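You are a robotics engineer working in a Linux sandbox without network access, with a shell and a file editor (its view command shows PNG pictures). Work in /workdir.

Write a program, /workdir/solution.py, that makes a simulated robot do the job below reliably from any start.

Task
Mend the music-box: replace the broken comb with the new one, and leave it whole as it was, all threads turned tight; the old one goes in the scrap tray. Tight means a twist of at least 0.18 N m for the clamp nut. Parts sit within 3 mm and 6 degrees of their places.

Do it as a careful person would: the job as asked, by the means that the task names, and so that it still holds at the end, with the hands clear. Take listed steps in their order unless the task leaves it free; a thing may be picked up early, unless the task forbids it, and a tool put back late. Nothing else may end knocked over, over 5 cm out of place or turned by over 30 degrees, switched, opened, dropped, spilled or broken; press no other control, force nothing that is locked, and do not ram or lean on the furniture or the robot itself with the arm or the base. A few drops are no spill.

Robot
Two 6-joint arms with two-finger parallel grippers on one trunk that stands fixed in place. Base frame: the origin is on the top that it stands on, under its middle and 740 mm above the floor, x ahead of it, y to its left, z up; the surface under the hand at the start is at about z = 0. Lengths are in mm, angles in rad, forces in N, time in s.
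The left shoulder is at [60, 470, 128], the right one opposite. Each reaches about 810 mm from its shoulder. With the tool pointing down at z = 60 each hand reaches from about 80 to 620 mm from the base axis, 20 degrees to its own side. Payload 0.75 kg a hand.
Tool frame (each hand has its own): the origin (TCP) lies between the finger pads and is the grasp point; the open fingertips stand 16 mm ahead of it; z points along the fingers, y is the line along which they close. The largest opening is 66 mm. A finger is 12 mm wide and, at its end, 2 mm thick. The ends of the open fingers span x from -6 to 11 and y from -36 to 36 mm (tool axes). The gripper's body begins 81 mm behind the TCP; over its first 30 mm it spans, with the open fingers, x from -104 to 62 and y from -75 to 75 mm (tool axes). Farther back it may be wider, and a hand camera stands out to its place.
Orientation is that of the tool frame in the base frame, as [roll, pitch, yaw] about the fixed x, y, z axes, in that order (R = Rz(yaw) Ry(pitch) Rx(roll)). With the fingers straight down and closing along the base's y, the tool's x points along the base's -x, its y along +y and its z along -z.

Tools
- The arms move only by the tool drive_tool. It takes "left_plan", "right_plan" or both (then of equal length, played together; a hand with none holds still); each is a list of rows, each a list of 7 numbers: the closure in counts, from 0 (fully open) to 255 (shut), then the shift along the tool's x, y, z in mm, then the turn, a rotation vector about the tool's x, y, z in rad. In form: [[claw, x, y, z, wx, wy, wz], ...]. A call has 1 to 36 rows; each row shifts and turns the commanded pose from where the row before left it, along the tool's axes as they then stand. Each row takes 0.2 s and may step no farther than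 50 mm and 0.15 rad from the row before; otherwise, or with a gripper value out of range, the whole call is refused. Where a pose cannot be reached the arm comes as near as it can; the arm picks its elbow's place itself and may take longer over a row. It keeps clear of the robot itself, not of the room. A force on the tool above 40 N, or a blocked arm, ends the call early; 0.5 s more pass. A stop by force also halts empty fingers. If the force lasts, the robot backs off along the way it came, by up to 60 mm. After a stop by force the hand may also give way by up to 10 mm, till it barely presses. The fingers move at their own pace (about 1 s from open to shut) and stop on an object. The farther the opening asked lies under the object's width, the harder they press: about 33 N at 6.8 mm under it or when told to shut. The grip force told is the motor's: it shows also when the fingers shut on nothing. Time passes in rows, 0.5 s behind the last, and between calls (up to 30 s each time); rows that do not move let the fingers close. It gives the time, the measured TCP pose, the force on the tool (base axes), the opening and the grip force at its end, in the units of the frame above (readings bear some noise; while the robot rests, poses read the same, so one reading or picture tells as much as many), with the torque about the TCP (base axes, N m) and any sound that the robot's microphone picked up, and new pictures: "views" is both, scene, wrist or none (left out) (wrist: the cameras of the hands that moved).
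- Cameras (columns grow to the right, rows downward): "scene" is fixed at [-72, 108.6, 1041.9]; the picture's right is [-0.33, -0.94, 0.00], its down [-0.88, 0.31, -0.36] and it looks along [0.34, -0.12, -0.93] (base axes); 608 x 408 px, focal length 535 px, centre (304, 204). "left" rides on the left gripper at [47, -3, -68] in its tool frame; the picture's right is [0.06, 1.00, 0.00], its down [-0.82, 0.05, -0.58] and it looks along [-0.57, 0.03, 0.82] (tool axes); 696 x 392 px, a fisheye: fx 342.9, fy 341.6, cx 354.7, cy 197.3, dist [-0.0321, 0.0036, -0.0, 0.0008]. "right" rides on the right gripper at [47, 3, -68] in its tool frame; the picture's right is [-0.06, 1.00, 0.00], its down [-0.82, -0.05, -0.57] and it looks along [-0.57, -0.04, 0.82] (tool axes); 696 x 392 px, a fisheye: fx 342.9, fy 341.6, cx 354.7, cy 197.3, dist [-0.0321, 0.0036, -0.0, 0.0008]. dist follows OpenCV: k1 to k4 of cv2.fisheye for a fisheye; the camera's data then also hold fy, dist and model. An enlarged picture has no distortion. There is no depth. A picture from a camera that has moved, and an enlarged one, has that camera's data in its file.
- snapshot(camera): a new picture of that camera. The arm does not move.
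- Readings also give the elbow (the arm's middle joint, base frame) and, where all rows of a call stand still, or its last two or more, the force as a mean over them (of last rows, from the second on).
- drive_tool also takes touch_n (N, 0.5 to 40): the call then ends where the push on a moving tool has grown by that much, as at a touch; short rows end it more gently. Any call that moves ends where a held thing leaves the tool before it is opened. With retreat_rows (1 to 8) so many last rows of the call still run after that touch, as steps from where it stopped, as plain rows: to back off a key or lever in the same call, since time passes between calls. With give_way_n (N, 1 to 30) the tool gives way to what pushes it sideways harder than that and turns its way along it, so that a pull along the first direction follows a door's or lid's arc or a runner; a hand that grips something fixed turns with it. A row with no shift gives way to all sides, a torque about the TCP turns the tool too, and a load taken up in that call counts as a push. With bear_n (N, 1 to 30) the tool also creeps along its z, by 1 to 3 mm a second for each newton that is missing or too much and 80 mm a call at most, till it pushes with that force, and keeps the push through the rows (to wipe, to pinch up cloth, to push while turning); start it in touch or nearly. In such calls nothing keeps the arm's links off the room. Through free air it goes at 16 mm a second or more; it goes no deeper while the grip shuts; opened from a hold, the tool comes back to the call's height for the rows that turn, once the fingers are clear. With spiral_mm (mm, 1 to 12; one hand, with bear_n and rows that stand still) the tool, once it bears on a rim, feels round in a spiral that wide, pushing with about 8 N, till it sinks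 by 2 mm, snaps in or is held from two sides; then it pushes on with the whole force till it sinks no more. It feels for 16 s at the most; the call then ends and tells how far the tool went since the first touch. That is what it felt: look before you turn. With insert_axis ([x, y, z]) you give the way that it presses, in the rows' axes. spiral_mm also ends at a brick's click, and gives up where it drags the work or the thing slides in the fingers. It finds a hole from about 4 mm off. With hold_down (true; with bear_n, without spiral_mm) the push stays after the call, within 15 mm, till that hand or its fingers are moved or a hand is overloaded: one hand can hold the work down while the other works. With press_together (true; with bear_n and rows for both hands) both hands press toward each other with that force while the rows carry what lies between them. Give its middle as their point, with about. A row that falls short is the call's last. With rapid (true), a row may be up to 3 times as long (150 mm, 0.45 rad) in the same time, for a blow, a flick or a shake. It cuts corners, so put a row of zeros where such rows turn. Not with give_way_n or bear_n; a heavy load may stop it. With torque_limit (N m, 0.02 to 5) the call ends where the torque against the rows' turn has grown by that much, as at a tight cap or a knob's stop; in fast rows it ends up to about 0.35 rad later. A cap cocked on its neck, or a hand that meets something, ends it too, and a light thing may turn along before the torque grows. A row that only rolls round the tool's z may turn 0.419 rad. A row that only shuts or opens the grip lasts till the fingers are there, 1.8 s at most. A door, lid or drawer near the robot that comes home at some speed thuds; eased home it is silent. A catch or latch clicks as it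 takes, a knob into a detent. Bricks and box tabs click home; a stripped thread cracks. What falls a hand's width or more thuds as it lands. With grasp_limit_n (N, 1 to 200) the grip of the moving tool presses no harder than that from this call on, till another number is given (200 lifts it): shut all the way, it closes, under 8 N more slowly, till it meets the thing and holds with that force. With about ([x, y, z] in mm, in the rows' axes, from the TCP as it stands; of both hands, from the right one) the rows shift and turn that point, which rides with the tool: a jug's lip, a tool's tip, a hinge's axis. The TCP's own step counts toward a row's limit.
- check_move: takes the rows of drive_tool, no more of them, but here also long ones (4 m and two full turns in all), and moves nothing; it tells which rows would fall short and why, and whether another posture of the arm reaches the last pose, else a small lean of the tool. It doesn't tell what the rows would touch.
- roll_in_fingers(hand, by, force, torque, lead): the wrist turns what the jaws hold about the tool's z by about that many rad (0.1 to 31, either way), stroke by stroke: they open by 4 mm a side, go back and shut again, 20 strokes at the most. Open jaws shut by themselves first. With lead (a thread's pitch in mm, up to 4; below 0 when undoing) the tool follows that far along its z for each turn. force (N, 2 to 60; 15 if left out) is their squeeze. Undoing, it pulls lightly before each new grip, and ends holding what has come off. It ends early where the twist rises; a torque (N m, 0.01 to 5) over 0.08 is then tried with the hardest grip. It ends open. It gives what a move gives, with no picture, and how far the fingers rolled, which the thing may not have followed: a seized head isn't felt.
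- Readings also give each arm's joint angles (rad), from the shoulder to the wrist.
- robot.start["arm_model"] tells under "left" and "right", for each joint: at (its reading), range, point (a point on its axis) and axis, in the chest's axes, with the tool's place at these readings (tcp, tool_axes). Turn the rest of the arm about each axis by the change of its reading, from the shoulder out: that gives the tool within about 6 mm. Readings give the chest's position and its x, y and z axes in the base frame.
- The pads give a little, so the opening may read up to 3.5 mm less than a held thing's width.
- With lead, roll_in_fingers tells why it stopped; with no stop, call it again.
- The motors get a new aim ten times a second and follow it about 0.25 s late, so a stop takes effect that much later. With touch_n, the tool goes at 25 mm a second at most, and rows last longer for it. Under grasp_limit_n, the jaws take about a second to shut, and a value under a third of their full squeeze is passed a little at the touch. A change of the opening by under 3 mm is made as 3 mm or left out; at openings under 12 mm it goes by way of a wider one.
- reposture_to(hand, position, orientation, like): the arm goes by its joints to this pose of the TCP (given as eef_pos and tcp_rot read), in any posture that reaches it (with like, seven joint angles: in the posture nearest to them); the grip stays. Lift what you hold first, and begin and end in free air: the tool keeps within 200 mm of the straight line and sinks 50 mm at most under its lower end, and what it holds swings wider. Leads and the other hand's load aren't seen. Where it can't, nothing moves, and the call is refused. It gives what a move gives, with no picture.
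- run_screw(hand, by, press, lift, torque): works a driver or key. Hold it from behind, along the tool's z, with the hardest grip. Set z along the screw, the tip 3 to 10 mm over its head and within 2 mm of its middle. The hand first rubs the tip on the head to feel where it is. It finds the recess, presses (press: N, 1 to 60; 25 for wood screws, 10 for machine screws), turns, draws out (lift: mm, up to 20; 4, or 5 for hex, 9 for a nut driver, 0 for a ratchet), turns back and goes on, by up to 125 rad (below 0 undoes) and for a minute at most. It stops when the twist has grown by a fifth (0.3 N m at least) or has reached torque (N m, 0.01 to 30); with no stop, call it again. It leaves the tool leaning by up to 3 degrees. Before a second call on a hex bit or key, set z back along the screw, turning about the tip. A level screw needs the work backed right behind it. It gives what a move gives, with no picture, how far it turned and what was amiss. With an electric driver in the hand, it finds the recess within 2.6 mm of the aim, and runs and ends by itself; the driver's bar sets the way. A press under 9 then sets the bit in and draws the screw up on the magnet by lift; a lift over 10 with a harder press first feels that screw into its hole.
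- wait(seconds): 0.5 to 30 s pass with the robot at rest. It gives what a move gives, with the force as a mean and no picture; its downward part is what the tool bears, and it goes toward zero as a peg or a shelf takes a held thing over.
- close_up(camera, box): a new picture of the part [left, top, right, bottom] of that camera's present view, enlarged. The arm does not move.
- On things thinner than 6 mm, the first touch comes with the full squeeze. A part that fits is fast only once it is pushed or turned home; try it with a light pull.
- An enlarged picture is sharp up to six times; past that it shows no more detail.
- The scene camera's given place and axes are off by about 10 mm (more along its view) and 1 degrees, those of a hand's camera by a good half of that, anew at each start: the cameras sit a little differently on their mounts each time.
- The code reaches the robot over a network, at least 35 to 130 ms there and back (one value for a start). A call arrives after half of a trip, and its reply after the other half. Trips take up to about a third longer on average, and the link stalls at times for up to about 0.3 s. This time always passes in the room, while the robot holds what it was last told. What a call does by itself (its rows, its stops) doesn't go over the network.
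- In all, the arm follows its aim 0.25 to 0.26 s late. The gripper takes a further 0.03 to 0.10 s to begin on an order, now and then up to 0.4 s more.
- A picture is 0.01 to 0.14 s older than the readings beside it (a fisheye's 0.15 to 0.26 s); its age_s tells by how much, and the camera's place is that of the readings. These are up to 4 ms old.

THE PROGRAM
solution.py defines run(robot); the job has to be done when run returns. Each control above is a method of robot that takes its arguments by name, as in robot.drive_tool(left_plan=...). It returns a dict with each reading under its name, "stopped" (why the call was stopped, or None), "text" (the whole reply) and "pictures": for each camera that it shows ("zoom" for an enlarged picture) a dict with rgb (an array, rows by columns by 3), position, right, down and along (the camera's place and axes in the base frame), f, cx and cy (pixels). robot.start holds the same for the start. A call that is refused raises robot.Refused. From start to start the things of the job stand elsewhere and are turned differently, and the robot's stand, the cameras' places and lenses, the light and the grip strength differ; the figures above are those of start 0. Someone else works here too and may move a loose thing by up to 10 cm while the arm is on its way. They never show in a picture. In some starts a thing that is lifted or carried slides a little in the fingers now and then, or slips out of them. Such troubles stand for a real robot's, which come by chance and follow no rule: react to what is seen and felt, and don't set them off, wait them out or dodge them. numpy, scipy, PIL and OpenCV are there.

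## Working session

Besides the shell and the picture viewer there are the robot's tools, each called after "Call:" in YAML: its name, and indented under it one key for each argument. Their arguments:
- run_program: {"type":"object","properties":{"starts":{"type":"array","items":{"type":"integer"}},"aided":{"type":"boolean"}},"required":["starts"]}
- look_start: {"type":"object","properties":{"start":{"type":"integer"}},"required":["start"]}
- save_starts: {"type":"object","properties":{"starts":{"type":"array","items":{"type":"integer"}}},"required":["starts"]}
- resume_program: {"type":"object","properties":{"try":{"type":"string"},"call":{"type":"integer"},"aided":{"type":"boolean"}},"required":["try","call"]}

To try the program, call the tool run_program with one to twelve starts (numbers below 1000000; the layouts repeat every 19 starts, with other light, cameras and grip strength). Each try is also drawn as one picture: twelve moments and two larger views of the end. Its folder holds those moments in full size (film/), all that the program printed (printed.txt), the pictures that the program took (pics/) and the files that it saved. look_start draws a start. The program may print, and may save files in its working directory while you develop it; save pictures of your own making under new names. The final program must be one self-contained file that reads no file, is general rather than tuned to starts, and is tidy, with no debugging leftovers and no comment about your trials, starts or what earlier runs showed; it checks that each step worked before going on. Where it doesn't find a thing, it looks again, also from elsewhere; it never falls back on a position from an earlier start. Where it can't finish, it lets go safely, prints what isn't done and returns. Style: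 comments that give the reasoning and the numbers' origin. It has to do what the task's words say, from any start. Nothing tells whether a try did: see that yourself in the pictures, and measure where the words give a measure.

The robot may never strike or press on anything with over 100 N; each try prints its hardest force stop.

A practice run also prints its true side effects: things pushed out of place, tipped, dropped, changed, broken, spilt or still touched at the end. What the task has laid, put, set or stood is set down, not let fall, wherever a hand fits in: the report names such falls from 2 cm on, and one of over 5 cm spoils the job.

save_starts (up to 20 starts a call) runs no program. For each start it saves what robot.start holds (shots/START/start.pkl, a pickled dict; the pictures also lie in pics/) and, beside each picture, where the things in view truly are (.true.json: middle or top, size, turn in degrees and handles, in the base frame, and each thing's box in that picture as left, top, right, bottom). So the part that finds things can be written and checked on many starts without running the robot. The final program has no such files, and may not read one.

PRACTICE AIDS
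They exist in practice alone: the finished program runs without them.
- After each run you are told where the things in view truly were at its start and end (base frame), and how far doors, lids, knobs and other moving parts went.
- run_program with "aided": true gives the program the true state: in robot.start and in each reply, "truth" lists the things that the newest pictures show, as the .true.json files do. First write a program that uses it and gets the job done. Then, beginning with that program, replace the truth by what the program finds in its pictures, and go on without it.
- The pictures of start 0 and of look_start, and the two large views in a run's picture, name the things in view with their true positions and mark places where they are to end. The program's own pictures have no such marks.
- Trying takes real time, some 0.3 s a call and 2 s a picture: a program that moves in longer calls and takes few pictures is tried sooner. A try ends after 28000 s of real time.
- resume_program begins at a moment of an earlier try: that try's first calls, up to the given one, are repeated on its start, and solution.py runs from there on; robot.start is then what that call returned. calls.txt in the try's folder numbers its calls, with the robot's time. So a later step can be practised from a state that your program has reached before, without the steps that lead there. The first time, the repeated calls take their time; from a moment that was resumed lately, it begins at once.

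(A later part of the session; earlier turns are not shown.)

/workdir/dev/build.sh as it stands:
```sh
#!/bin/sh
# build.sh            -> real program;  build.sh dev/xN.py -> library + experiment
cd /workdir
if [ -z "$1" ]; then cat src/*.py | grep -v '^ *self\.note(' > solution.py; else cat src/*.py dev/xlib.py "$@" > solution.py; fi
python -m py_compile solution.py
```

View /workdir/runs/064_start12/film.png

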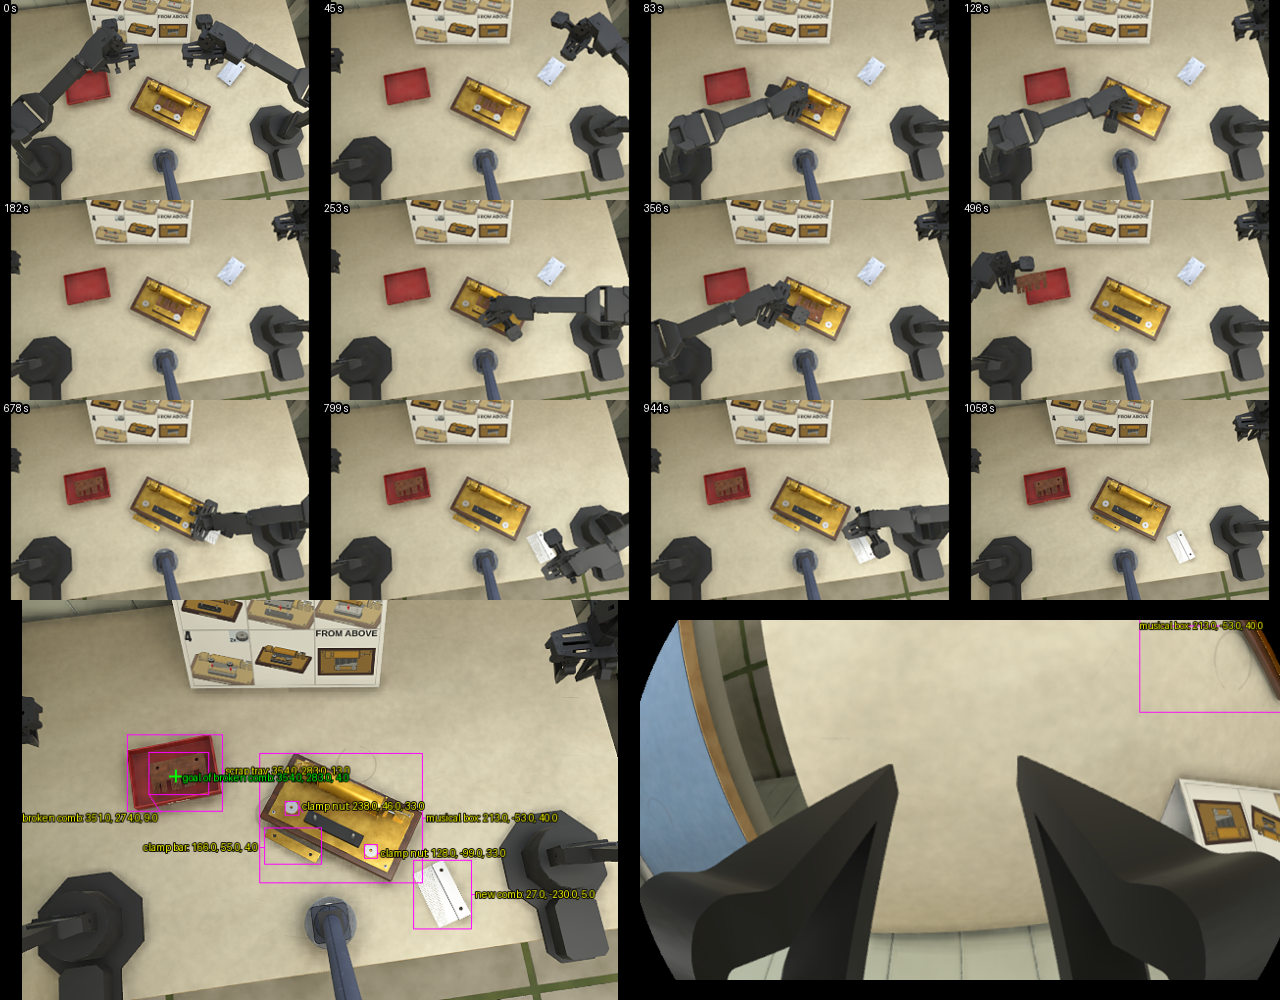

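```bash
cd /workdir && cat dev/xlib.py | head -80; head -150 runs/064_start12/log.txt | cut -c1-170 | grep -v "^ truth" | head -110
```

```text
import pickle,sys
np.set_printoptions(precision=2,suppress=True,linewidth=220)
def things(r):
    d={}
    for t in r.get('truth',[]): d.setdefault(t['name'],[]).append(t)
    return d
def true_place(T,name,k=0):
    t=T[name][k];return flat(t['centre'][0],t['centre'][1],math.radians(t['yaw']),t['foot_top_z'][0])
def six(m): return np.r_[m[:3,3],turn_vector(m)*57.3]
def diff(a,b): return np.r_[a[:3,3]-b[:3,3],turn_vector(a[:3,:3]@b[:3,:3].T)*57.3]
LOG=open('log.txt','w')
def log(*a): LOG.write(' '.join(map(str,a))+'\n');LOG.flush()
def say(h,tag,p=log):
    p(f"{tag} t={h.readings['time']} tool={h.tool[:3,3]} F={h.reading('force')} T={h.reading('wrist_torque')} gap={h.gap} gf={h.reading('grasp_force')} stop={h.readings['stopped']}")
META=[]
def dump(): pickle.dump(META,open('meta.pkl','wb'))
def state(w):
    who=lambda x: None if x is None else x.side if isinstance(x,Hand) else 'box' if isinstance(x,Box) else 'tray'
    return [(who(t.holder),t.local,who(t.seen_by),getattr(t,'as_gripped',None),getattr(t,'posture',0),who(t.lost_by)) for t in w.things]
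def restore(w,st):
    W={None:None,'tray':w.tray,'box':w.box,'left':w.left,'right':w.right}
    for t,(h,l,s,g,*e) in zip(w.things,st):
        t.holder=W[h];t.local=l;t.seen_by=W[s];t.as_gripped=g
        if e and isinstance(t,Part): t.lie(e[0])
class Counted:
    def __init__(s,robot,n=0): s.r=robot;s.n=n;s.start=robot.start;s.Refused=robot.Refused
    def __getattr__(s,k):
        f=getattr(s.r,k)
        def g(**a):
            s.n+=1;r=f(**a)
            extra=[l for l in r['text'].split('\n') if l and not l.startswith(('stops so far','left_','right_','time','chest','left joints','right joints','Picture','picture'))]
            if k not in('snapshot','close_up') and extra: log('   [%d %s]'%(s.n,k),' | '.join(extra).replace('the commanded pose','CP').replace('the force on the tool changed by as much as was asked','TOUCH')[:170])
            return r
        return g
def checkpoint(name,w,**extra):
    r=w.left.robot
    d=dict(n=r.n,st={k:v for k,v in w.left.readings.items() if k!='pictures'},hands=[{k:v for k,v in vars(h).items() if k not in('robot','readings')} for h in w.hands],things=state(w),extra=extra)
    pickle.dump(d,open(f'cp_{name}.pkl','wb'));log('CHECKPOINT',name,r.n)
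def begin(robot,cls):
    if 'CP' in globals():
        import base64;d=pickle.loads(base64.b64decode(CP));robot=Counted(robot,d['n']);st=d['st'];st.update(robot.start);robot.start=st
        w=cls(robot);restore(w,d['things'])
        for h,v in zip(w.hands,d["hands"]):vars(h).update(v)
        return w,d['extra']
    return cls(Counted(robot)),{}
def tr(h,*names,p=log):
    p('   truth',[(t['name'],t['centre'],t['yaw'],t['tilt']) for t in h.readings.get('truth',[]) if any(n in t['name'] for n in names) and 'centre' in t])
_hlook=Hand.look
def _l(h):
    v=_hlook(h);META.append(dict(n=h.robot.n,side=h.side,pic=v.picture,camera=v.camera,clear=np.packbits(h.without_fingers(v).clear),tool=h.tool,read=h.read,mount=h.mount,gap=h.gap,truth=h.readings.get('truth'),fits=[]));return v
Hand.look=_l

def _note(w,h,tag,t,f):
    if tag=='fallen':
        META[-1]['things']=state(w);META[-1]['fallen']=(w.things.index(t),f[:8]);META[-1]['box']=w.box.place
        log(f'  #{len(META)-1} fallen {h.side[0]} {t.name}',*[f'| {s:.2f} p{k} {p[:3,3].round(0)} h{heading_of(p)*57.3:.0f} t{tilt_of(p)*57.3:.0f}' for s,k,p in f[:3]]);tr(h,t.name.split()[-1]);return
    if not isinstance(f,Fit):
        log(f'  {tag} {t.name}',f if tag!='nestle' and tag!='down' else f*[1,1,1,57,57,57],'F',h.reading('force'),'T',h.reading('wrist_torque'),'z',round(h.tool[2,3],1));return
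    META[-1]['things']=state(w);META[-1]['fits'].append((w.things.index(t),f.place,f.score))
    head=f'  #{len(META)-1} t={h.readings["time"]:.0f} {tag} {h.side[0]} {t.name} {f.score:.2f} n={f.count}'
    if tag=='held':
        g=min(t.grips+([t.turning_grip()] if isinstance(t,Nut) else []),key=lambda g:np.linalg.norm(six(g@t.local)))
        log(head,six(inverse(g)@inverse(f.place)@h.tool).round(1),'gap',h.gap)
    elif tag=='fallen': log(head,six(f.place).round(1));tr(h,t.name.split()[-1])
    elif tag=='part': log(head,six(inverse(w.box.place@t.seat)@f.place).round(1))
    else: log(head,'d',diff(inverse(f.place)@h.tool,inverse(t.place)@h.tool).round(1),'tcp',(inverse(f.place)@h.tool)[:3,3].round(1),'sp',(f.spread[:3]).round(2))
World.note=_note

World.left=property(lambda w:w.hands[0]);World.right=property(lambda w:w.hands[1])
  #0 t=565 see r music-box 0.67 n=395 d [12.5 -3.7 -0.3  0.2 -0.1 -1.1] tcp [164.3  44.4 199.3] sp [0.27 0.53 0.41]
  #0 fallen r new comb | 0.84 p0 [ 105. -178.   13.] h62 t18 | 0.84 p0 [ 105. -178.   13.] h62 t18 | 0.84 p0 [ 105. -178.   13.] h62 t18
   truth [('new comb', [95.0, -177.0, 22.0], -119.0, 164), ('broken comb', [351.0, 274.0, 9.0], 95.0, 0)]
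  #1 t=570 see r music-box 0.57 n=303 d [ 3.3  2.6  0.2 -0.3 -0.1 -0.6] tcp [193.9 -15.1 126.9] sp [0.19 0.38 0.32]
  #1 fallen r new comb | 0.79 p0 [ 104. -175.   14.] h63 t18 | 0.79 p0 [ 104. -175.   14.] h63 t18 | 0.79 p0 [ 104. -175.   14.] h63 t18
   truth [('new comb', [95.0, -177.0, 22.0], -119.0, 164), ('broken comb', [351.0, 274.0, 9.0], 95.0, 0)]
CHECKPOINT 5 358
===== 5 fit the new comb
  #2 t=581 see r music-box 0.63 n=180 d [-0.8 -0.6 -1.9 -0.7 -0.2  1. ] tcp [109.8 -14.1 192.7] sp [0.84 0.54 0.31]
  #2 t=581 part r new comb 0.78 n=103 [ 165.6  -10.6  -28.2  -27.    11.6 -173.4]
  #3 t=584 see r music-box 0.63 n=160 d [-0.2  1.3  0.2  0.2  0.2 -0.9] tcp [103.4 -10.8 103.8] sp [0.25 0.17 0.19]
  #3 t=584 part r new comb 0.67 n=82 [ 166.7  -10.6  -29.1  -25.7   10.  -173.4]
  #4 t=589 see r music-box 0.55 n=112 d [-0.5  0.3  0.6  0.6  0.3 -0.4] tcp [104.7 -12.6  67. ] sp [0.21 0.2  0.5 ]
  #4 t=589 part r new comb 0.63 n=78 [ 166.7  -10.5  -29.1  -25.6   10.8 -173.3]
  #5 t=593 see r music-box 0.53 n=91 d [-0.4  0.2  0.2  0.2 -0.  -0.2] tcp [104.  -13.2  54.7] sp [0.17 0.13 0.34]
  #5 t=593 part r new comb 0.72 n=62 [ 166.7  -10.5  -28.9  -25.6   11.3 -173.2]
  nestle new comb [ 7.79  0.63 -2.42 -0.18  0.19  0.17] F [0.4 0.6 4.3] T [-0.21  0.   -0.11] z 54.7
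  #6 t=597 see r music-box 0.46 n=82 d [-0.   0.2  0.1  0.2 -0.  -0. ] tcp [111.  -11.7  51.2] sp [0.18 0.14 0.38]
  #6 t=597 part r new comb 0.75 n=67 [ 166.5  -11.6  -26.3  -25.5    4.8 -172.9]
  nestle new comb [-1.01  0.69 -0.17 -4.41  0.25 -0.18] F [ 1.1  9.5 -2.3] T [-0.2   0.03 -0.11] z 51.2
  let go new comb [-1.93  0.03 -0.19] F [ 1.2  8.9 -3.7] T [-0.03  0.07 -0.09] z 51.4
  let go new comb [-1.32 -0.24 -1.72] F [-0.4  0.7 -7.5] T [ 0.21 -0.04  0.07] z 53.0
  let go new comb [-0.11  0.29 -3.36] F [-0.4  1.3 -7. ] T [0.24 0.12 0.06] z 55.0
  gone new comb [  8.26   3.69 -30.53] F [ 0.4  1.  -8.2] T [ 0.24 -0.03  0.13] z 83.6
!!!! Trouble: the jaws shut to 25.9 mm on the new comb.
  #7 t=611 see r music-box 0.41 n=48 d [ 1.5 -4.9 -0.6  0.2 -0.2  1.4] tcp [144.1 -34.5 204.1] sp [2.85 3.74 1.48]
  #7 fallen r new comb | 0.72 p0 [ 107. -176.   13.] h61 t19 | 0.55 p0 [ 106. -174.   10.] h-118 t20 | 0.50 p0 [ 113. -161.   15.] h-118 t14
   truth [('new comb', [95.0, -178.0, 21.0], -120.0, 164), ('broken comb', [351.0, 274.0, 9.0], 95.0, 0)]
  #8 t=616 see r music-box 0.36 n=44 d [ 0.4 -4.5 -1.4  0.6 -0.5  0.9] tcp [138.3 -30.5 125.3] sp [1.14 0.98 2.22]
  #8 fallen r new comb | 0.57 p0 [ 105. -177.   13.] h62 t19 | 0.56 p0 [ 105. -177.   12.] h62 t19 | 0.56 p0 [ 105. -177.   12.] h62 t19
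   truth [('new comb', [95.0, -178.0, 21.0], -120.0, 164), ('broken comb', [351.0, 274.0, 9.0], 95.0, 0)]
  #9 t=620 see r music-box 0.50 n=115 d [ 0.   2.9 -1.8 -1.5 -0.7  0.2] tcp [138.3 -22.9 123.9] sp [0.4  0.5  0.42]
  #9 t=620 part r new comb 0.75 n=99 [ 170.5   -7.9  -33.6  -22.     0.9 -174.9]
  #10 t=623 see r music-box 0.39 n=109 d [-0.7  2.5  2.  -2.3  0.5  0.6] tcp [105.6  -3.6  90.3] sp [0.24 0.3  0.24]
  #11 t=627 see r music-box 0.57 n=135 d [-0.5  3.4  0.4 -0.8 -0.6  1.6] tcp [146.4 -18.2 196.3] sp [1.13 1.61 0.81]
  #11 t=627 part r new comb 0.83 n=122 [ 167.6   -7.7  -28.5  -25.8   10.  -174.3]
  #12 t=631 see r music-box 0.52 n=130 d [ 2.9 -2.5  0.9  0.1  1.   0.2] tcp [106.8 -13.1 102.6] sp [0.3  0.26 0.26]
  #12 t=631 part r new comb 0.72 n=91 [ 169.3   -7.6  -29.   -24.5    6.8 -173.2]
  #13 t=636 see r music-box 0.50 n=111 d [-1.3 -0.7  0.8  0.6 -0.1 -0.6] tcp [105.7 -10.9  64.9] sp [0.16 0.21 0.41]
  #13 t=636 part r new comb 0.64 n=80 [ 169.3   -7.5  -29.   -24.1    7.8 -173.4]
  #14 t=640 see r music-box 0.50 n=113 d [ 0.1 -0.1  0.1  0.  -0.  -0.1] tcp [106.4  -9.   65.3] sp [0.18 0.21 0.39]
  #14 t=640 part r new comb 0.62 n=77 [ 168.8   -7.6  -28.4  -24.7    8.6 -173.4]
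  #15 t=644 see r music-box 0.52 n=93 d [-0.6 -0.1  0.1  0.3 -0.  -0.3] tcp [106.3  -8.5  52.7] sp [0.16 0.15 0.34]
  #15 t=644 part r new comb 0.64 n=55 [ 168.4   -7.6  -28.1  -24.6    9.2 -173.6]
  nestle new comb [ 6.08  1.24 -1.07  0.11 -0.04  0.05] F [1.2 1.1 4.3] T [-0.25  0.01 -0.11] z 52.7
  #16 t=648 see r music-box 0.45 n=87 d [-0.   0.5 -0.   0.1 -0.  -0.1] tcp [112.3  -8.8  51.7] sp [0.2  0.15 0.38]
  #16 t=648 part r new comb 0.78 n=71 [ 167.8   -9.   -24.2  -25.2   -1.2 -172.7]
  nestle new comb [-1.49 -0.46 -0.18 -7.04 -0.48 -0.16] F [ 2.   9.5 -2.8] T [-0.21  0.06 -0.12] z 51.7
  let go new comb [-2.  0. -0.] F [ 1.5 10.2 -3.2] T [-0.24 -0.01 -0.13] z 51.6
  let go new comb [-1.48  0.26 -1.38] F [ 0.9  0.2 -7.3] T [ 0.25 -0.03  0.1 ] z 53.1
  let go new comb [ 0.06  0.19 -3.74] F [ 0.1  2.2 -5.8] T [-0.03 -0.01 -0.01] z 55.8
  gone new comb [  7.72   3.04 -31.09] F [ 1.1  0.8 -7.1] T [ 0.21 -0.04  0.11] z 84.3
!!!! Trouble: the jaws shut to 25.9 mm on the new comb.
  #17 t=662 see r music-box 0.36 n=37 d [ 0.5 -2.3  0.5  0.1 -0.   0.1] tcp [145.3 -29.2 205.4] sp [2.88 4.59 1.54]
  #17 fallen r new comb | 0.74 p0 [ 102. -176.   13.] h61 t18 | 0.74 p0 [ 102. -176.   13.] h61 t18 | 0.74 p0 [ 102. -176.   13.] h61 t18
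   truth [('new comb', [95.0, -179.0, 21.0], -120.0, 164), ('broken comb', [351.0, 274.0, 9.0], 95.0, 0)]
  #18 t=667 see r music-box 0.36 n=39 d [-0.3 -2.9  1.   0.3  0.  -0.6] tcp [140.2 -29.9 128. ] sp [1.14 1.89 2.81]
  #18 fallen r new comb | 0.57 p0 [ 102. -177.   13.] h61 t18 | 0.56 p0 [ 102. -177.   13.] h61 t18 | 0.43 p0 [ 101. -178.   13.] h-118 t13
   truth [('new comb', [95.0, -179.0, 21.0], -120.0, 164), ('broken comb', [351.0, 274.0, 9.0], 95.0, 0)]
  #19 t=671 see r music-box 0.46 n=79 d [ 0.7 -0.8  4.  -0.1  1.  -0.7] tcp [141.2 -27.9 129.8] sp [0.57 0.8  0.41]
  #19 t=671 part r new comb 0.72 n=94 [ 168.8   -8.5  -26.7  -23.9    1.6 -174.9]
  #20 t=675 see r music-box 0.50 n=112 d [-2.  -1.8 -3.8  0.3 -1.3  0.6] tcp [103.3  -9.6  92.4] sp [0.21 0.33 0.25]
  #20 t=675 part r new comb 0.64 n=82 [ 169.4   -8.8  -29.3  -23.6    7.9 -174.2]
  #21 t=679 see r music-box 0.48 n=105 d [-0.1 -0.  -0.2  0.7  0.1 -0.4] tcp [106.6  -8.4  64.1] sp [0.21 0.25 0.53]
  #21 t=679 part r new comb 0.64 n=78 [ 169.2   -8.8  -29.2  -23.7    9.2 -174.2]
  #22 t=684 see r music-box 0.50 n=109 d [ 0.3 -0.   0.1  0.1 -0.1  0.2] tcp [106.4  -9.7  65.2] sp [0.18 0.18 0.37]
  #22 t=684 part r new comb 0.64 n=79 [ 168.6   -8.9  -28.4  -24.1   10.7 -174.2]
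  #23 t=688 see r music-box 0.51 n=87 d [ 0.2  0.2 -0.5  0.1 -0.  -0. ] tcp [106.6 -10.   52.7] sp [0.2  0.13 0.34]
  #23 t=688 part r new comb 0.75 n=63 [ 168.1   -9.7  -26.4  -24.1    5.7 -174. ]
  nestle new comb [ 5.18  0.45 -0.83 -3.36 -0.08 -0.49] F [-0.1  0.4  4.4] T [-0.22  0.03 -0.11] z 52.7
  #24 t=692 see r music-box 0.55 n=99 d [-0.3  0.2  0.3 -0.3 -0.3 -0. ] tcp [112.8  -9.2  51.1] sp [0.13 0.14 0.24]
  #24 t=692 part r new comb 0.69 n=65 [ 168.3  -10.   -25.6  -24.     3.8 -173.8]
  nestle new comb [-1.42  0.6  -0.82 -0.77 -0.2   0.31] F [ 1.  10.1 -4. ] T [-0.2  -0.1  -0.06] z 51.1
  #25 t=695 see r music-box 0.50 n=92 d [-0.3 -0.1 -0.2 -0.  -0.1  0.1] tcp [110.8 -10.1  51.1] sp [0.17 0.13 0.39]
  #25 t=695 part r new comb 0.72 n=64 [ 168.4  -10.2  -25.3  -24.     2.3 -173.8]
  nestle new comb [ 0.57 -0.26 -0.23 -0.74  0.25 -0.1 ] F [-0.2  8.6 -1.8] T [-0.21 -0.08 -0.06] z 51.1
  #26 t=699 held r new comb 0.59 n=53 [ 0.5  0.1 -0.2 -1.2  0.  -0.2] gap 24.5
  #27 t=702 held r new comb 0.67 n=59 [ 0.3  0.3  0.  -0.4 -0.1  0.2] gap 24.5
  #28 t=705 held r new comb 0.72 n=63 [ 0.4  0.3 -0.1 -0.2 -0.1  0.2] gap 24.5
   [461 drive_tool] stopped in row 28 (right hand): TOUCH; CP now lies on the row's line, as far along as the tool got
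   [462 drive_tool] stopped in row 4 (right hand): TOUCH; CP now lies on the row's line, as far along as the tool got
  set down new comb [4.96] F [-0.1  2.2 -3. ] T [ 0.27 -0.15  0.01] z 22.0
  let go new comb [-1.96  0.13  0.3 ] F [ 0.4  1.9 -2.2] T [0.25 0.01 0.05] z 21.7
  let go new comb [-0.54  1.45 -1.55] F [-0.3  1.6 -8.2] T [ 0.18 -0.01  0.04] z 23.6
  let go new comb [ 0.35 -0.11 -3.57] F [ 0.1  0.3 -8.3] T [ 0.22  0.06 -0.01] z 25.7
  gone new comb [  1.23  -0.19 -31.87] F [ 0.5  0.7 -7.1] T [ 0.24 -0.05  0.06] z 54.0
  #29 t=723 see r new comb 0.71 n=91 d [-0.8  0.4  0.1 -0.1 -0.6  0.4] tcp [ 63.5 -21.5  54.4] sp [0.23 0.45 1.02]
  #30 t=726 see r new comb 0.71 n=90 d [-2.5  0.8  4.   0.8 -0.3  0.9] tcp [ 74.6   9.6 154.1] sp [0.62 2.34 0.84]
  #31 t=729 see r new comb 0.66 n=87 d [ 3.  -2.2  3.3  1.7 -1.8 -0.8] tcp [ 72.8 -19.4  72.3] sp [0.21 0.68 1.35]
  #32 t=734 see r new comb 0.53 n=70 d [ 2.9  1.8 -1.4 -0.  -0.   0. ] tcp [ 72.7 -18.7  30.9] sp [0.72 0.32 1.35]
  #33 t=738 see r new comb 0.58 n=72 d [-0.6 -0.3 -0.  -0.2 -0.1 -0.2] tcp [ 68.7 -21.7  31.6] sp [0.37 0.21 0.73]
  #34 t=741 see r new comb 0.53 n=54 d [ 0.6  0.4 -0.5 -0.1 -0.1  0.2] tcp [ 68.  -19.9  22.3] sp [0.47 0.17 0.78]
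  nestle new comb [ 5.49 -1.07 -5.11  0.09  0.3  -0.04] F [ 0.  -2.2 21.2] T [ 0.1   0.3  -0.07] z 22.3
   [486 drive_tool] stopped in row 6 (right hand): the force on the tool passed its limit at 48 N (the readings are from after the stop); CP is now the measured one
!!!! Trouble: the fingers have met something beside the new comb.
  #35 t=749 see r new comb 0.76 n=113 d [-6.4 -3.4 -0.9 -0.1  1.6  0.7] tcp [ 67.3  -3.3 149.4] sp [0.64 2.4  0.79]
  #36 t=752 see r new comb 0.68 n=91 d [ 3.5  1.7  2.1  0.8 -1.2 -0.4] tcp [ 72.4 -15.   71. ] sp [0.19 0.74 1.08]
  #37 t=756 see r new comb 0.62 n=79 d [ 3.1  0.9 -0.7  0.9 -0.2 -0.6] tcp [ 72.2 -19.9  31.8] sp [0.5  0.27 0.97]
  #38 t=760 see r new comb 0.51 n=65 d [-0.2 -0.5 -0.2  0.2 -0.1 -0.2] tcp [ 68.3 -22.   31.3] sp [0.37 0.19 0.63]
  #39 t=764 see r new comb 0.68 n=67 d [ 0.4  0.6 -0.2  0.4  0.   0. ] tcp [ 69.7 -19.5  23.4] sp [0.4  0.16 0.64]
  nestle new comb [ 7.28 -1.46 -6.07  0.65  0.6   0.09] F [-0.4 -4.  25.4] T [ 0.12  0.33 -0.04] z 23.4
   [505 drive_tool] stopped in row 7 (right hand): the force on the tool passed its limit at 49 N (the readings are from after the stop); CP is now the measured one
!!!! Trouble: the fingers have met something beside the new comb.
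  #40 t=772 see r new comb 0.77 n=114 d [-7.  -6.3 -1.8 -1.   1.4  1.2] tcp [ 64.3 -11.4 147.3] sp [0.68 2.3  0.89]
  #41 t=774 see r new comb 0.71 n=91 d [ 2.8  4.   2.2  0.3 -0.7 -0.5] tcp [ 70.9 -11.7  72.2] sp [0.19 0.79 0.94]
  #42 t=778 see r new comb 0.59 n=76 d [ 3.3  1.8 -0.8  0.9 -0.3 -0.5] tcp [ 72.9 -20.6  31.2] sp [0.48 0.23 0.85]
  #43 t=782 see r new comb 0.63 n=78 d [-0.9 -0.6 -0.   0.1 -0.4 -0.2] tcp [ 68.1 -21.5  31.6] sp [0.33 0.18 0.64]
  #44 t=786 see r new comb 0.63 n=63 d [ 0.4  0.9 -0.2  0.3  0.  -0.1] tcp [ 69.4 -18.7  22.7] sp [0.41 0.15 0.65]
  nestle new comb [ 6.88 -2.28 -5.42  0.78  0.35  0.01] F [-0.3 -2.5 20.6] T [ 0.05  0.27 -0.04] z 22.7
   [524 drive_tool] stopped in row 6 (right hand): the force on the tool passed its limit at 43 N (the readings are from after the stop); CP is now the measured one
```

```bash
cd /workdir && rm -rf dev/src_v9 && cp -r src dev/src_v9 && sh dev/build.sh && python dev/lint.py; wc solution.py; grep -n "note" solution.py
```

```text
unused def __len__
unused def __add__
unused def __getitem__
unused arg has_its_colour view
unused arg has_its_colour place
unused arg width_at grip
unused const YELLOWER
2137 lines; over 130: []
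  2136  13676 105328 solution.py
```

```bash
cd /workdir && grep -n "YELLOWER" solution.py; grep -n "DARKER" solution.py | head -5
```

```text
99:LIGHTER, LESS_YELLOW, WARMER, LESS_RED, DARKER, YELLOWER, COOLER, REDDER = (1 << k for k in range(8))
99:LIGHTER, LESS_YELLOW, WARMER, LESS_RED, DARKER, YELLOWER, COOLER, REDDER = (1 << k for k in range(8))
690:        return outline(BAR, eye, LESS_YELLOW | REDDER | DARKER, 3, top=True) + self.holes(0, BAR[5])
1106:        self.old, self.new = Comb('broken comb', 'rust', LESS_RED | DARKER), Comb('new comb', 'steel', WARMER | DARKER)
```

Call:
run_program:
  starts: [130,131,132,133,134,135,136,137,138,139,140,141]

```text
start 130: the program ran to its end; ended at 929 s after 573 calls; force stops 0; side effects: none; picture: runs/065_start130/film.png
truly, at the start (base frame, mm): musical box middle [210.0, 0.0, 40.0], turned -58.0 degrees; new comb middle [299.0, -281.0, 5.0], turned 23.0 degrees; clamp bar middle [180.0, -19.0, 56.0], turned -58.0 degrees; clamp nut middle [158.0, 17.0, 67.0], turned -58.0 degrees; clamp nut middle [202.0, -55.0, 67.0], turned -58.0 degrees; broken comb middle [198.0, -8.0, 47.0], turned -58.0 degrees; scrap tray inside top [316.0, 359.0, 4.0], turned -58.0 degrees; leaflet middle [585.0, 105.0, 133.0], turned -85.0 degrees; scrap tray middle [316.0, 359.0, 13.0], turned -58.0 degrees
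truly, at the end (base frame, mm): musical box middle [210.0, 0.0, 40.0], turned -58.0 degrees; new comb middle [198.0, -7.0, 47.0], turned -58.0 degrees; clamp bar middle [180.0, -20.0, 56.0], turned -58.0 degrees; clamp nut middle [157.0, 16.0, 67.0], turned 107.0 degrees; clamp nut middle [202.0, -55.0, 67.0], turned -71.0 degrees; broken comb middle [325.0, 352.0, 9.0], turned -58.0 degrees; scrap tray inside top [316.0, 359.0, 4.0], turned -58.0 degrees; scrap tray middle [316.0, 359.0, 13.0], turned -58.0 degrees
The music-box is mended.

start 131: the program ran to its end; ended at 854 s after 619 calls; force stops 1, the hardest at 40 N; side effects: none; picture: runs/065_start131/film.png
truly, at the start (base frame, mm): musical box middle [247.0, -10.0, 40.0], turned -89.0 degrees; new comb middle [246.0, -274.0, 5.0], turned 30.0 degrees; clamp bar middle [211.0, -10.0, 56.0], turned -89.0 degrees; clamp nut middle [210.0, 32.0, 67.0], turned -89.0 degrees; clamp nut middle [212.0, -52.0, 67.0], turned -89.0 degrees; broken comb middle [232.0, -10.0, 47.0], turned -89.0 degrees; scrap tray inside top [195.0, 287.0, 4.0], turned -118.0 degrees; leaflet middle [481.0, -50.0, 133.0], turned -91.0 degrees; scrap tray middle [195.0, 287.0, 13.0], turned -118.0 degrees
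truly, at the end (base frame, mm): musical box middle [227.0, 44.0, 53.0], turned -101.0 degrees; new comb middle [246.0, -274.0, 5.0], turned 30.0 degrees; clamp bar middle [111.0, -175.0, 4.0], turned -90.0 degrees; clamp nut middle [253.0, 107.0, 52.0], turned 24.0 degrees; clamp nut middle [221.0, -68.0, 36.0], turned -116.0 degrees; broken comb middle [162.0, 51.0, 56.0], turned -36.0 degrees; scrap tray inside top [196.0, 289.0, 4.0], turned -117.0 degrees; scrap tray middle [196.0, 289.0, 13.0], turned -117.0 degrees
Trouble: the broken comb is not square in the fingers.
Trouble: the broken comb has slipped out of the left hand.
Trouble: the left arm was stopped on its way.
Trouble: the broken comb has slipped out of the left hand.
Trouble: the broken comb is not where it was.
Trouble: the broken comb is not where it was.
Trouble: the broken comb is not where it was.
Trouble: the broken comb is not where it was.
Trouble: the broken comb does not show between the fingers.
Trouble: the broken comb has slipped out of the left hand.
Trouble: the broken comb has slipped out of the left hand.
Trouble: the broken comb has slipped out of the left hand.
Not done: put the broken comb in the scrap tray; fit the new comb; put back the clamp bar; tighten the right nut; tighten the left nut.

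start 132: the program ran to its end; ended at 1153 s after 807 calls; force stops 0; side effects: none; picture: runs/065_start132/film.png
truly, at the start (base frame, mm): musical box middle [349.0, -46.0, 40.0], turned -73.0 degrees; new comb middle [365.0, -396.0, 5.0], turned -161.0 degrees; clamp bar middle [314.0, -56.0, 56.0], turned -73.0 degrees; clamp nut middle [302.0, -16.0, 67.0], turned -73.0 degrees; clamp nut middle [326.0, -96.0, 67.0], turned -73.0 degrees; broken comb middle [334.0, -50.0, 47.0], turned -73.0 degrees; scrap tray inside top [281.0, 301.0, 4.0], turned -109.0 degrees; scrap tray middle [281.0, 301.0, 13.0], turned -109.0 degrees; leaflet middle [635.0, -146.0, 133.0], turned -92.0 degrees
truly, at the end (base frame, mm): musical box middle [347.0, -47.0, 40.0], turned -72.0 degrees; new comb middle [333.0, -52.0, 47.0], turned -73.0 degrees; clamp bar middle [313.0, -57.0, 56.0], turned -72.0 degrees; clamp nut middle [300.0, -18.0, 67.0], turned -158.0 degrees; clamp nut middle [326.0, -98.0, 67.0], turned -86.0 degrees; broken comb middle [287.0, 286.0, 9.0], turned -110.0 degrees; scrap tray inside top [281.0, 301.0, 4.0], turned -109.0 degrees; scrap tray middle [281.0, 301.0, 13.0], turned -109.0 degrees
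Trouble: the jaws shut to 25.8 mm on the broken comb.
Trouble: the left nut does not catch on its thread.
The music-box is mended.

start 133: the program ran to its end; ended at 1279 s after 849 calls; force stops 1, the hardest at 40 N; side effects: none; picture: runs/065_start133/film.png
truly, at the start (base frame, mm): musical box middle [203.0, -20.0, 40.0], turned -65.0 degrees; new comb middle [418.0, -257.0, 5.0], turned -79.0 degrees; clamp bar middle [170.0, -35.0, 56.0], turned -65.0 degrees; clamp nut middle [153.0, 3.0, 67.0], turned -65.0 degrees; clamp nut middle [188.0, -73.0, 67.0], turned -65.0 degrees; broken comb middle [190.0, -26.0, 47.0], turned -65.0 degrees; scrap tray inside top [280.0, 302.0, 4.0], turned -104.0 degrees; scrap tray middle [280.0, 302.0, 13.0], turned -104.0 degrees; leaflet middle [610.0, 67.0, 133.0], turned -81.0 degrees
truly, at the end (base frame, mm): musical box middle [193.0, -11.0, 40.0], turned -63.0 degrees; new comb middle [180.0, -17.0, 47.0], turned -63.0 degrees; clamp bar middle [162.0, -27.0, 56.0], turned -63.0 degrees; clamp nut middle [142.0, 10.0, 67.0], turned -171.0 degrees; clamp nut middle [180.0, -65.0, 67.0], turned -110.0 degrees; broken comb middle [280.0, 312.0, 9.0], turned 76.0 degrees; scrap tray inside top [280.0, 302.0, 4.0], turned -104.0 degrees; scrap tray middle [280.0, 302.0, 13.0], turned -104.0 degrees
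Trouble: the broken comb has slipped out of the left hand.
Trouble: the left nut is not where it was.
The music-box is mended.

start 134: the program ran to its end; ended at 907 s after 600 calls; force stops 0; side effects: none; picture: runs/065_start134/film.png
truly, at the start (base frame, mm): musical box middle [298.0, 88.0, 40.0], turned -119.0 degrees; new comb middle [210.0, -271.0, 5.0], turned -101.0 degrees; clamp bar middle [267.0, 105.0, 56.0], turned -119.0 degrees; clamp nut middle [287.0, 142.0, 67.0], turned -119.0 degrees; clamp nut middle [246.0, 69.0, 67.0], turned -119.0 degrees; broken comb middle [285.0, 95.0, 47.0], turned -119.0 degrees; scrap tray inside top [307.0, 392.0, 4.0], turned -76.0 degrees; leaflet middle [583.0, 95.0, 133.0], turned -93.0 degrees; scrap tray middle [307.0, 392.0, 13.0], turned -76.0 degrees
truly, at the end (base frame, mm): musical box middle [297.0, 89.0, 40.0], turned -120.0 degrees; new comb middle [284.0, 96.0, 47.0], turned -120.0 degrees; clamp bar middle [266.0, 107.0, 56.0], turned -120.0 degrees; clamp nut middle [287.0, 144.0, 67.0], turned -58.0 degrees; clamp nut middle [245.0, 71.0, 67.0], turned -27.0 degrees; broken comb middle [302.0, 401.0, 9.0], turned 103.0 degrees; scrap tray inside top [307.0, 392.0, 4.0], turned -76.0 degrees; scrap tray middle [307.0, 392.0, 13.0], turned -76.0 degrees
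The music-box is mended.

start 135: the program ran to its end; ended at 882 s after 570 calls; force stops 0; side effects: none; picture: runs/065_start135/film.png
truly, at the start (base frame, mm): musical box middle [208.0, 96.0, 40.0], turned -88.0 degrees; new comb middle [278.0, -145.0, 5.0], turned -20.0 degrees; clamp bar middle [172.0, 95.0, 56.0], turned -88.0 degrees; clamp nut middle [170.0, 137.0, 67.0], turned -88.0 degrees; clamp nut middle [173.0, 53.0, 67.0], turned -88.0 degrees; broken comb middle [193.0, 96.0, 47.0], turned -88.0 degrees; scrap tray inside top [311.0, 406.0, 4.0], turned -73.0 degrees; leaflet middle [508.0, 12.0, 133.0], turned -92.0 degrees; scrap tray middle [311.0, 406.0, 13.0], turned -73.0 degrees
truly, at the end (base frame, mm): musical box middle [206.0, 98.0, 40.0], turned -89.0 degrees; new comb middle [191.0, 96.0, 47.0], turned -90.0 degrees; clamp bar middle [169.0, 98.0, 56.0], turned -89.0 degrees; clamp nut middle [169.0, 139.0, 67.0], turned 5.0 degrees; clamp nut middle [171.0, 55.0, 67.0], turned 35.0 degrees; broken comb middle [305.0, 413.0, 9.0], turned 106.0 degrees; scrap tray inside top [311.0, 406.0, 4.0], turned -73.0 degrees; scrap tray middle [311.0, 406.0, 13.0], turned -73.0 degrees
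The music-box is mended.

start 136: the program ran to its end; ended at 913 s after 597 calls; force stops 0; side effects: none; picture: runs/065_start136/film.png
truly, at the start (base frame, mm): musical box middle [234.0, -164.0, 40.0], turned -76.0 degrees; new comb middle [270.0, -414.0, 5.0], turned 144.0 degrees; clamp bar middle [200.0, -173.0, 56.0], turned -76.0 degrees; clamp nut middle [189.0, -132.0, 67.0], turned -76.0 degrees; clamp nut middle [210.0, -214.0, 67.0], turned -76.0 degrees; broken comb middle [220.0, -168.0, 47.0], turned -76.0 degrees; scrap tray inside top [210.0, 210.0, 4.0], turned -58.0 degrees; scrap tray middle [210.0, 210.0, 13.0], turned -58.0 degrees
truly, at the end (base frame, mm): musical box middle [233.0, -166.0, 40.0], turned -75.0 degrees; new comb middle [219.0, -169.0, 47.0], turned -75.0 degrees; clamp bar middle [198.0, -176.0, 56.0], turned -76.0 degrees; clamp nut middle [188.0, -134.0, 67.0], turned -97.0 degrees; clamp nut middle [209.0, -216.0, 67.0], turned -60.0 degrees; broken comb middle [210.0, 194.0, 9.0], turned 122.0 degrees; scrap tray inside top [210.0, 210.0, 4.0], turned -58.0 degrees; scrap tray middle [210.0, 210.0, 13.0], turned -58.0 degrees; leaflet middle [495.0, -81.0, 133.0], turned -88.0 degrees
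The music-box is mended.

start 137: the program ran to its end; ended at 1919 s after 1263 calls; force stops 0; side effects: mbox nut on the floor; picture: runs/065_start137/film.png
truly, at the start (base frame, mm): musical box middle [291.0, -99.0, 40.0], turned -101.0 degrees; new comb middle [296.0, -357.0, 5.0], turned -132.0 degrees; clamp bar middle [256.0, -92.0, 56.0], turned -101.0 degrees; clamp nut middle [264.0, -51.0, 67.0], turned -101.0 degrees; clamp nut middle [248.0, -133.0, 67.0], turned -101.0 degrees; broken comb middle [277.0, -96.0, 47.0], turned -101.0 degrees; scrap tray inside top [253.0, 237.0, 4.0], turned -122.0 degrees; leaflet middle [547.0, -94.0, 133.0], turned -88.0 degrees; scrap tray middle [253.0, 237.0, 13.0], turned -122.0 degrees
truly, at the end (base frame, mm): musical box middle [290.0, -102.0, 40.0], turned -100.0 degrees; new comb middle [275.0, -100.0, 47.0], turned -101.0 degrees; clamp bar middle [254.0, -96.0, 56.0], turned -100.0 degrees; clamp nut middle [247.0, -137.0, 67.0], turned -147.0 degrees; broken comb middle [246.0, 231.0, 9.0], turned 59.0 degrees; scrap tray inside top [253.0, 237.0, 4.0], turned -122.0 degrees; scrap tray middle [253.0, 237.0, 13.0], turned -122.0 degrees; leaflet middle [547.0, -94.0, 133.0], turned -88.0 degrees
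Trouble: the broken comb has slipped out of the left hand.
Trouble: the left nut has slipped out of the right hand.
Trouble: the left nut is out of the left hand's reach.
Trouble: the jaws shut to 0.0 mm on the left nut.
Trouble: the left nut is nowhere to be seen.
Trouble: the left nut is nowhere to be seen.
Trouble: the jaws shut to 0.0 mm on the left nut.
Trouble: the left nut is nowhere to be seen.
Trouble: the left nut is nowhere to be seen.
Trouble: the left nut is nowhere to be seen.
Trouble: the left nut is nowhere to be seen.
Trouble: the left nut is nowhere to be seen.
Trouble: the left nut is nowhere to be seen.
Not done: tighten the left nut.

start 138: the program ran to its end; ended at 925 s after 574 calls; force stops 0; side effects: none; picture: runs/065_start138/film.png
truly, at the start (base frame, mm): musical box middle [268.0, -22.0, 40.0], turned -75.0 degrees; new comb middle [413.0, -294.0, 5.0], turned -124.0 degrees; clamp bar middle [234.0, -31.0, 56.0], turned -75.0 degrees; clamp nut middle [223.0, 9.0, 67.0], turned -75.0 degrees; clamp nut middle [245.0, -72.0, 67.0], turned -75.0 degrees; broken comb middle [254.0, -26.0, 47.0], turned -75.0 degrees; scrap tray inside top [208.0, 303.0, 4.0], turned -80.0 degrees; leaflet middle [560.0, 23.0, 133.0], turned -100.0 degrees; scrap tray middle [208.0, 303.0, 13.0], turned -80.0 degrees
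truly, at the end (base frame, mm): musical box middle [268.0, -22.0, 40.0], turned -75.0 degrees; new comb middle [253.0, -27.0, 47.0], turned -75.0 degrees; clamp bar middle [232.0, -32.0, 56.0], turned -75.0 degrees; clamp nut middle [222.0, 9.0, 67.0], turned 63.0 degrees; clamp nut middle [244.0, -72.0, 67.0], turned -74.0 degrees; broken comb middle [204.0, 310.0, 9.0], turned 100.0 degrees; scrap tray inside top [208.0, 303.0, 4.0], turned -80.0 degrees; scrap tray middle [208.0, 303.0, 13.0], turned -80.0 degrees
The music-box is mended.

start 139: the program ran to its end; ended at 923 s after 584 calls; force stops 0; side effects: none; picture: runs/065_start139/film.png
truly, at the start (base frame, mm): musical box middle [290.0, -92.0, 40.0], turned -68.0 degrees; new comb middle [386.0, -351.0, 5.0], turned 5.0 degrees; clamp bar middle [256.0, -106.0, 56.0], turned -68.0 degrees; clamp nut middle [241.0, -66.0, 67.0], turned -68.0 degrees; clamp nut middle [272.0, -145.0, 67.0], turned -68.0 degrees; broken comb middle [276.0, -98.0, 47.0], turned -68.0 degrees; scrap tray inside top [187.0, 234.0, 4.0], turned -121.0 degrees; leaflet middle [546.0, -46.0, 133.0], turned -90.0 degrees; scrap tray middle [187.0, 234.0, 13.0], turned -121.0 degrees
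truly, at the end (base frame, mm): musical box middle [287.0, -95.0, 40.0], turned -68.0 degrees; new comb middle [273.0, -101.0, 47.0], turned -68.0 degrees; clamp bar middle [254.0, -109.0, 56.0], turned -67.0 degrees; clamp nut middle [237.0, -70.0, 67.0], turned -119.0 degrees; clamp nut middle [269.0, -147.0, 67.0], turned -47.0 degrees; broken comb middle [188.0, 224.0, 9.0], turned -121.0 degrees; scrap tray inside top [187.0, 234.0, 4.0], turned -121.0 degrees; scrap tray middle [187.0, 234.0, 13.0], turned -121.0 degrees
Trouble: the new comb has slipped out of the right hand.
The music-box is mended.

start 140: the program ran to its end; ended at 1027 s after 651 calls; force stops 0; side effects: none; picture: runs/065_start140/film.png
truly, at the start (base frame, mm): musical box middle [241.0, 16.0, 40.0], turned -115.0 degrees; new comb middle [289.0, -271.0, 5.0], turned -109.0 degrees; clamp bar middle [208.0, 32.0, 56.0], turned -115.0 degrees; clamp nut middle [226.0, 70.0, 67.0], turned -115.0 degrees; clamp nut middle [191.0, -6.0, 67.0], turned -115.0 degrees; broken comb middle [228.0, 23.0, 47.0], turned -115.0 degrees; scrap tray inside top [280.0, 338.0, 4.0], turned -96.0 degrees; scrap tray middle [280.0, 338.0, 13.0], turned -96.0 degrees; leaflet middle [532.0, 56.0, 133.0], turned -99.0 degrees
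truly, at the end (base frame, mm): musical box middle [241.0, 16.0, 40.0], turned -115.0 degrees; new comb middle [227.0, 22.0, 47.0], turned -116.0 degrees; clamp bar middle [208.0, 32.0, 56.0], turned -115.0 degrees; clamp nut middle [226.0, 69.0, 67.0], turned -23.0 degrees; clamp nut middle [190.0, -7.0, 67.0], turned 169.0 degrees; broken comb middle [274.0, 347.0, 9.0], turned 84.0 degrees; scrap tray inside top [280.0, 338.0, 4.0], turned -96.0 degrees; scrap tray middle [280.0, 338.0, 13.0], turned -96.0 degrees
The music-box is mended.

start 141: the program ran to its end; ended at 931 s after 613 calls; force stops 0; side effects: none; picture: runs/065_start141/film.png
truly, at the start (base frame, mm): musical box middle [263.0, -7.0, 40.0], turned -95.0 degrees; new comb middle [190.0, -283.0, 5.0], turned -45.0 degrees; clamp bar middle [227.0, -4.0, 56.0], turned -95.0 degrees; clamp nut middle [231.0, 38.0, 67.0], turned -95.0 degrees; clamp nut middle [224.0, -45.0, 67.0], turned -95.0 degrees; broken comb middle [249.0, -5.0, 47.0], turned -95.0 degrees; scrap tray inside top [318.0, 322.0, 4.0], turned -65.0 degrees; scrap tray middle [318.0, 322.0, 13.0], turned -65.0 degrees; leaflet middle [547.0, -36.0, 133.0], turned -90.0 degrees
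truly, at the end (base frame, mm): musical box middle [263.0, -7.0, 40.0], turned -95.0 degrees; new comb middle [248.0, -7.0, 47.0], turned -95.0 degrees; clamp bar middle [227.0, -4.0, 56.0], turned -94.0 degrees; clamp nut middle [230.0, 38.0, 67.0], turned 9.0 degrees; clamp nut middle [224.0, -46.0, 67.0], turned -124.0 degrees; broken comb middle [327.0, 317.0, 9.0], turned -65.0 degrees; scrap tray inside top [318.0, 322.0, 4.0], turned -65.0 degrees; scrap tray middle [318.0, 322.0, 13.0], turned -65.0 degrees
The music-box is mended.
```

View /workdir/runs/065_start131/film.png

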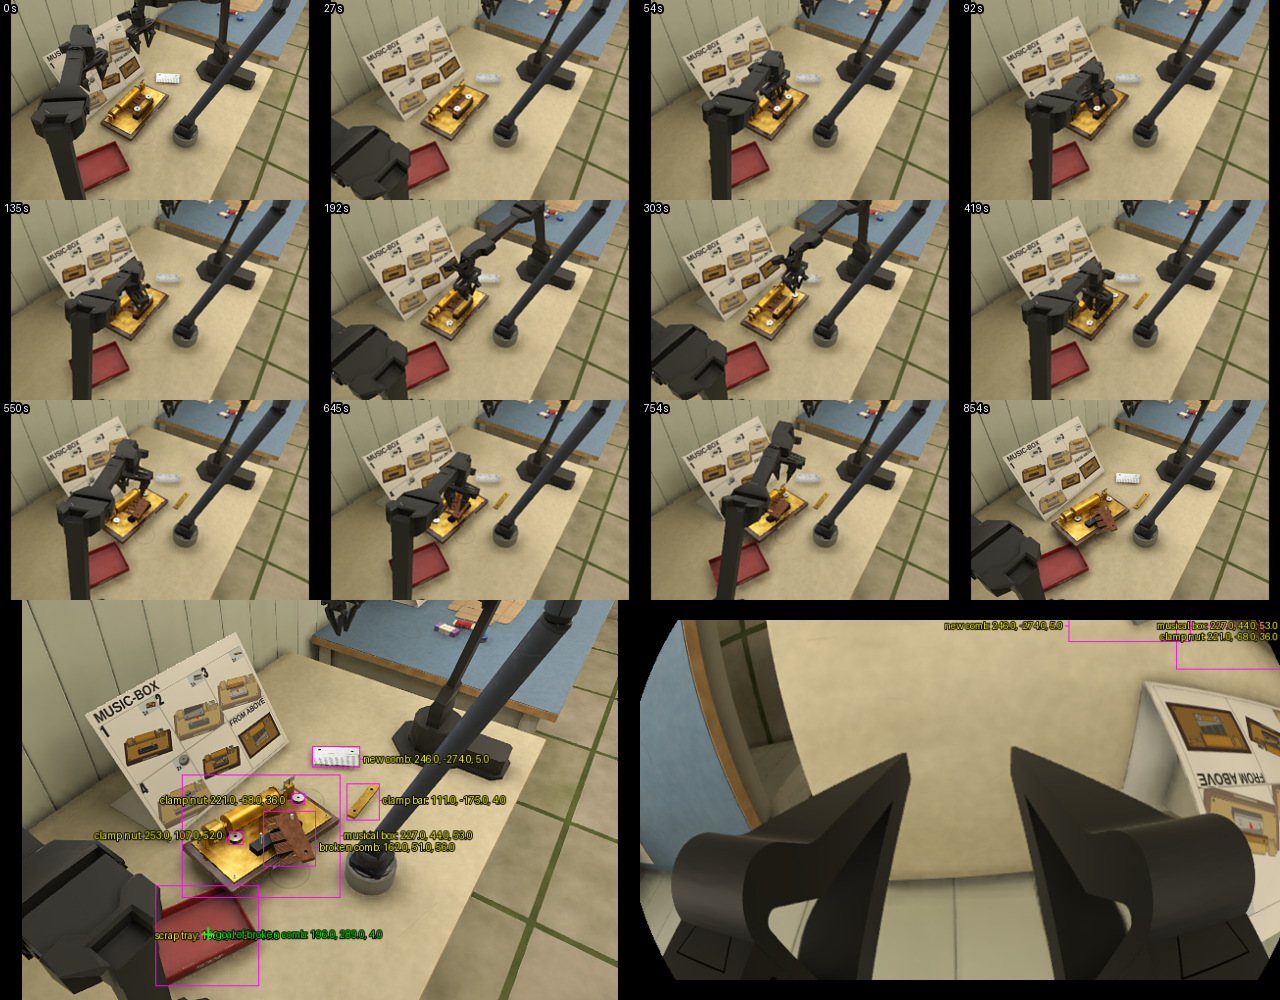

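```bash
cd /workdir; ls runs/065_start131 runs/065_start131/pics | head -20; ls runs/065_start131/pics | wc -l; sed -n 225,330p runs/065_start131/calls.txt | cut -c1-220
```

```text
runs/065_start131:
calls.txt
film
film.png
pics
printed.txt
solution.py

runs/065_start131/pics:
000_left.json
000_left.png
000_right.json
000_right.png
000_scene.json
000_scene.png
006_left.json
006_left.png
010_left.json
010_left.png
013_right.json
308
225 367.8 s wait
226 367.9 s snapshot
227 370.8 s drive_tool
228 371.9 s wait
229 372.0 s snapshot
230 374.0 s drive_tool
231 375.1 s wait
232 375.1 s snapshot
233 377.4 s drive_tool
234 378.5 s wait
235 378.6 s snapshot
236 380.3 s drive_tool
237 381.1 s drive_tool
238 382.2 s wait
239 382.2 s snapshot
240 383.3 s drive_tool
241 384.5 s drive_tool
242 385.7 s drive_tool
243 387.1 s drive_tool
244 388.2 s drive_tool
245 389.0 s drive_tool
246 390.6 s drive_tool
247 391.4 s drive_tool
248 393.0 s drive_tool
249 394.1 s wait
250 394.2 s snapshot
251 396.2 s drive_tool
252 397.3 s wait
253 397.4 s snapshot
254 400.6 s drive_tool
255 401.7 s wait
256 401.8 s snapshot
257 403.7 s drive_tool
258 404.8 s wait
259 404.9 s snapshot
260 407.0 s drive_tool
261 408.1 s wait
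262 408.2 s snapshot
263 409.3 s drive_tool
264 410.1 s drive_tool
265 411.1 s wait
266 411.2 s snapshot
267 413.7 s drive_tool
268 414.8 s wait
269 414.8 s snapshot
270 417.9 s drive_tool
271 418.9 s wait
272 419.0 s snapshot
273 421.2 s drive_tool
274 422.6 s drive_tool
275 424.3 s drive_tool
276 426.4 s drive_tool
277 428.0 s drive_tool
278 429.0 s wait
279 429.1 s snapshot
280 432.5 s drive_tool
281 433.6 s wait
282 433.7 s snapshot
283 436.5 s drive_tool
284 438.1 s drive_tool
285 439.2 s wait
286 439.2 s snapshot
287 441.0 s drive_tool
288 442.1 s wait
289 442.2 s snapshot
290 445.3 s drive_tool
291 446.4 s wait
292 446.4 s snapshot
293 449.4 s drive_tool
294 450.6 s wait
295 450.6 s snapshot
296 452.7 s drive_tool
297 453.8 s wait
298 453.8 s snapshot
299 456.1 s drive_tool
300 457.1 s wait
301 457.2 s snapshot
302 458.6 s drive_tool
303 459.7 s wait
304 459.8 s snapshot
305 461.0 s drive_tool
306 461.8 s drive_tool
307 462.9 s wait
308 462.9 s snapshot
309 465.4 s drive_tool
310 466.5 s wait
311 466.6 s snapshot
312 469.6 s drive_tool
313 470.7 s wait
314 470.8 s snapshot
315 472.8 s drive_tool
316 473.9 s wait
317 474.0 s snapshot
318 475.4 s drive_tool
319 476.5 s wait
320 476.6 s snapshot
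321 477.9 s drive_tool
322 479.7 s drive_tool
323 482.5 s drive_tool
324 485.0 s drive_tool
325 486.4 s drive_tool
326 487.5 s wait
327 487.6 s snapshot
328 490.8 s drive_tool
329 491.9 s wait
330 492.0 s snapshot
```

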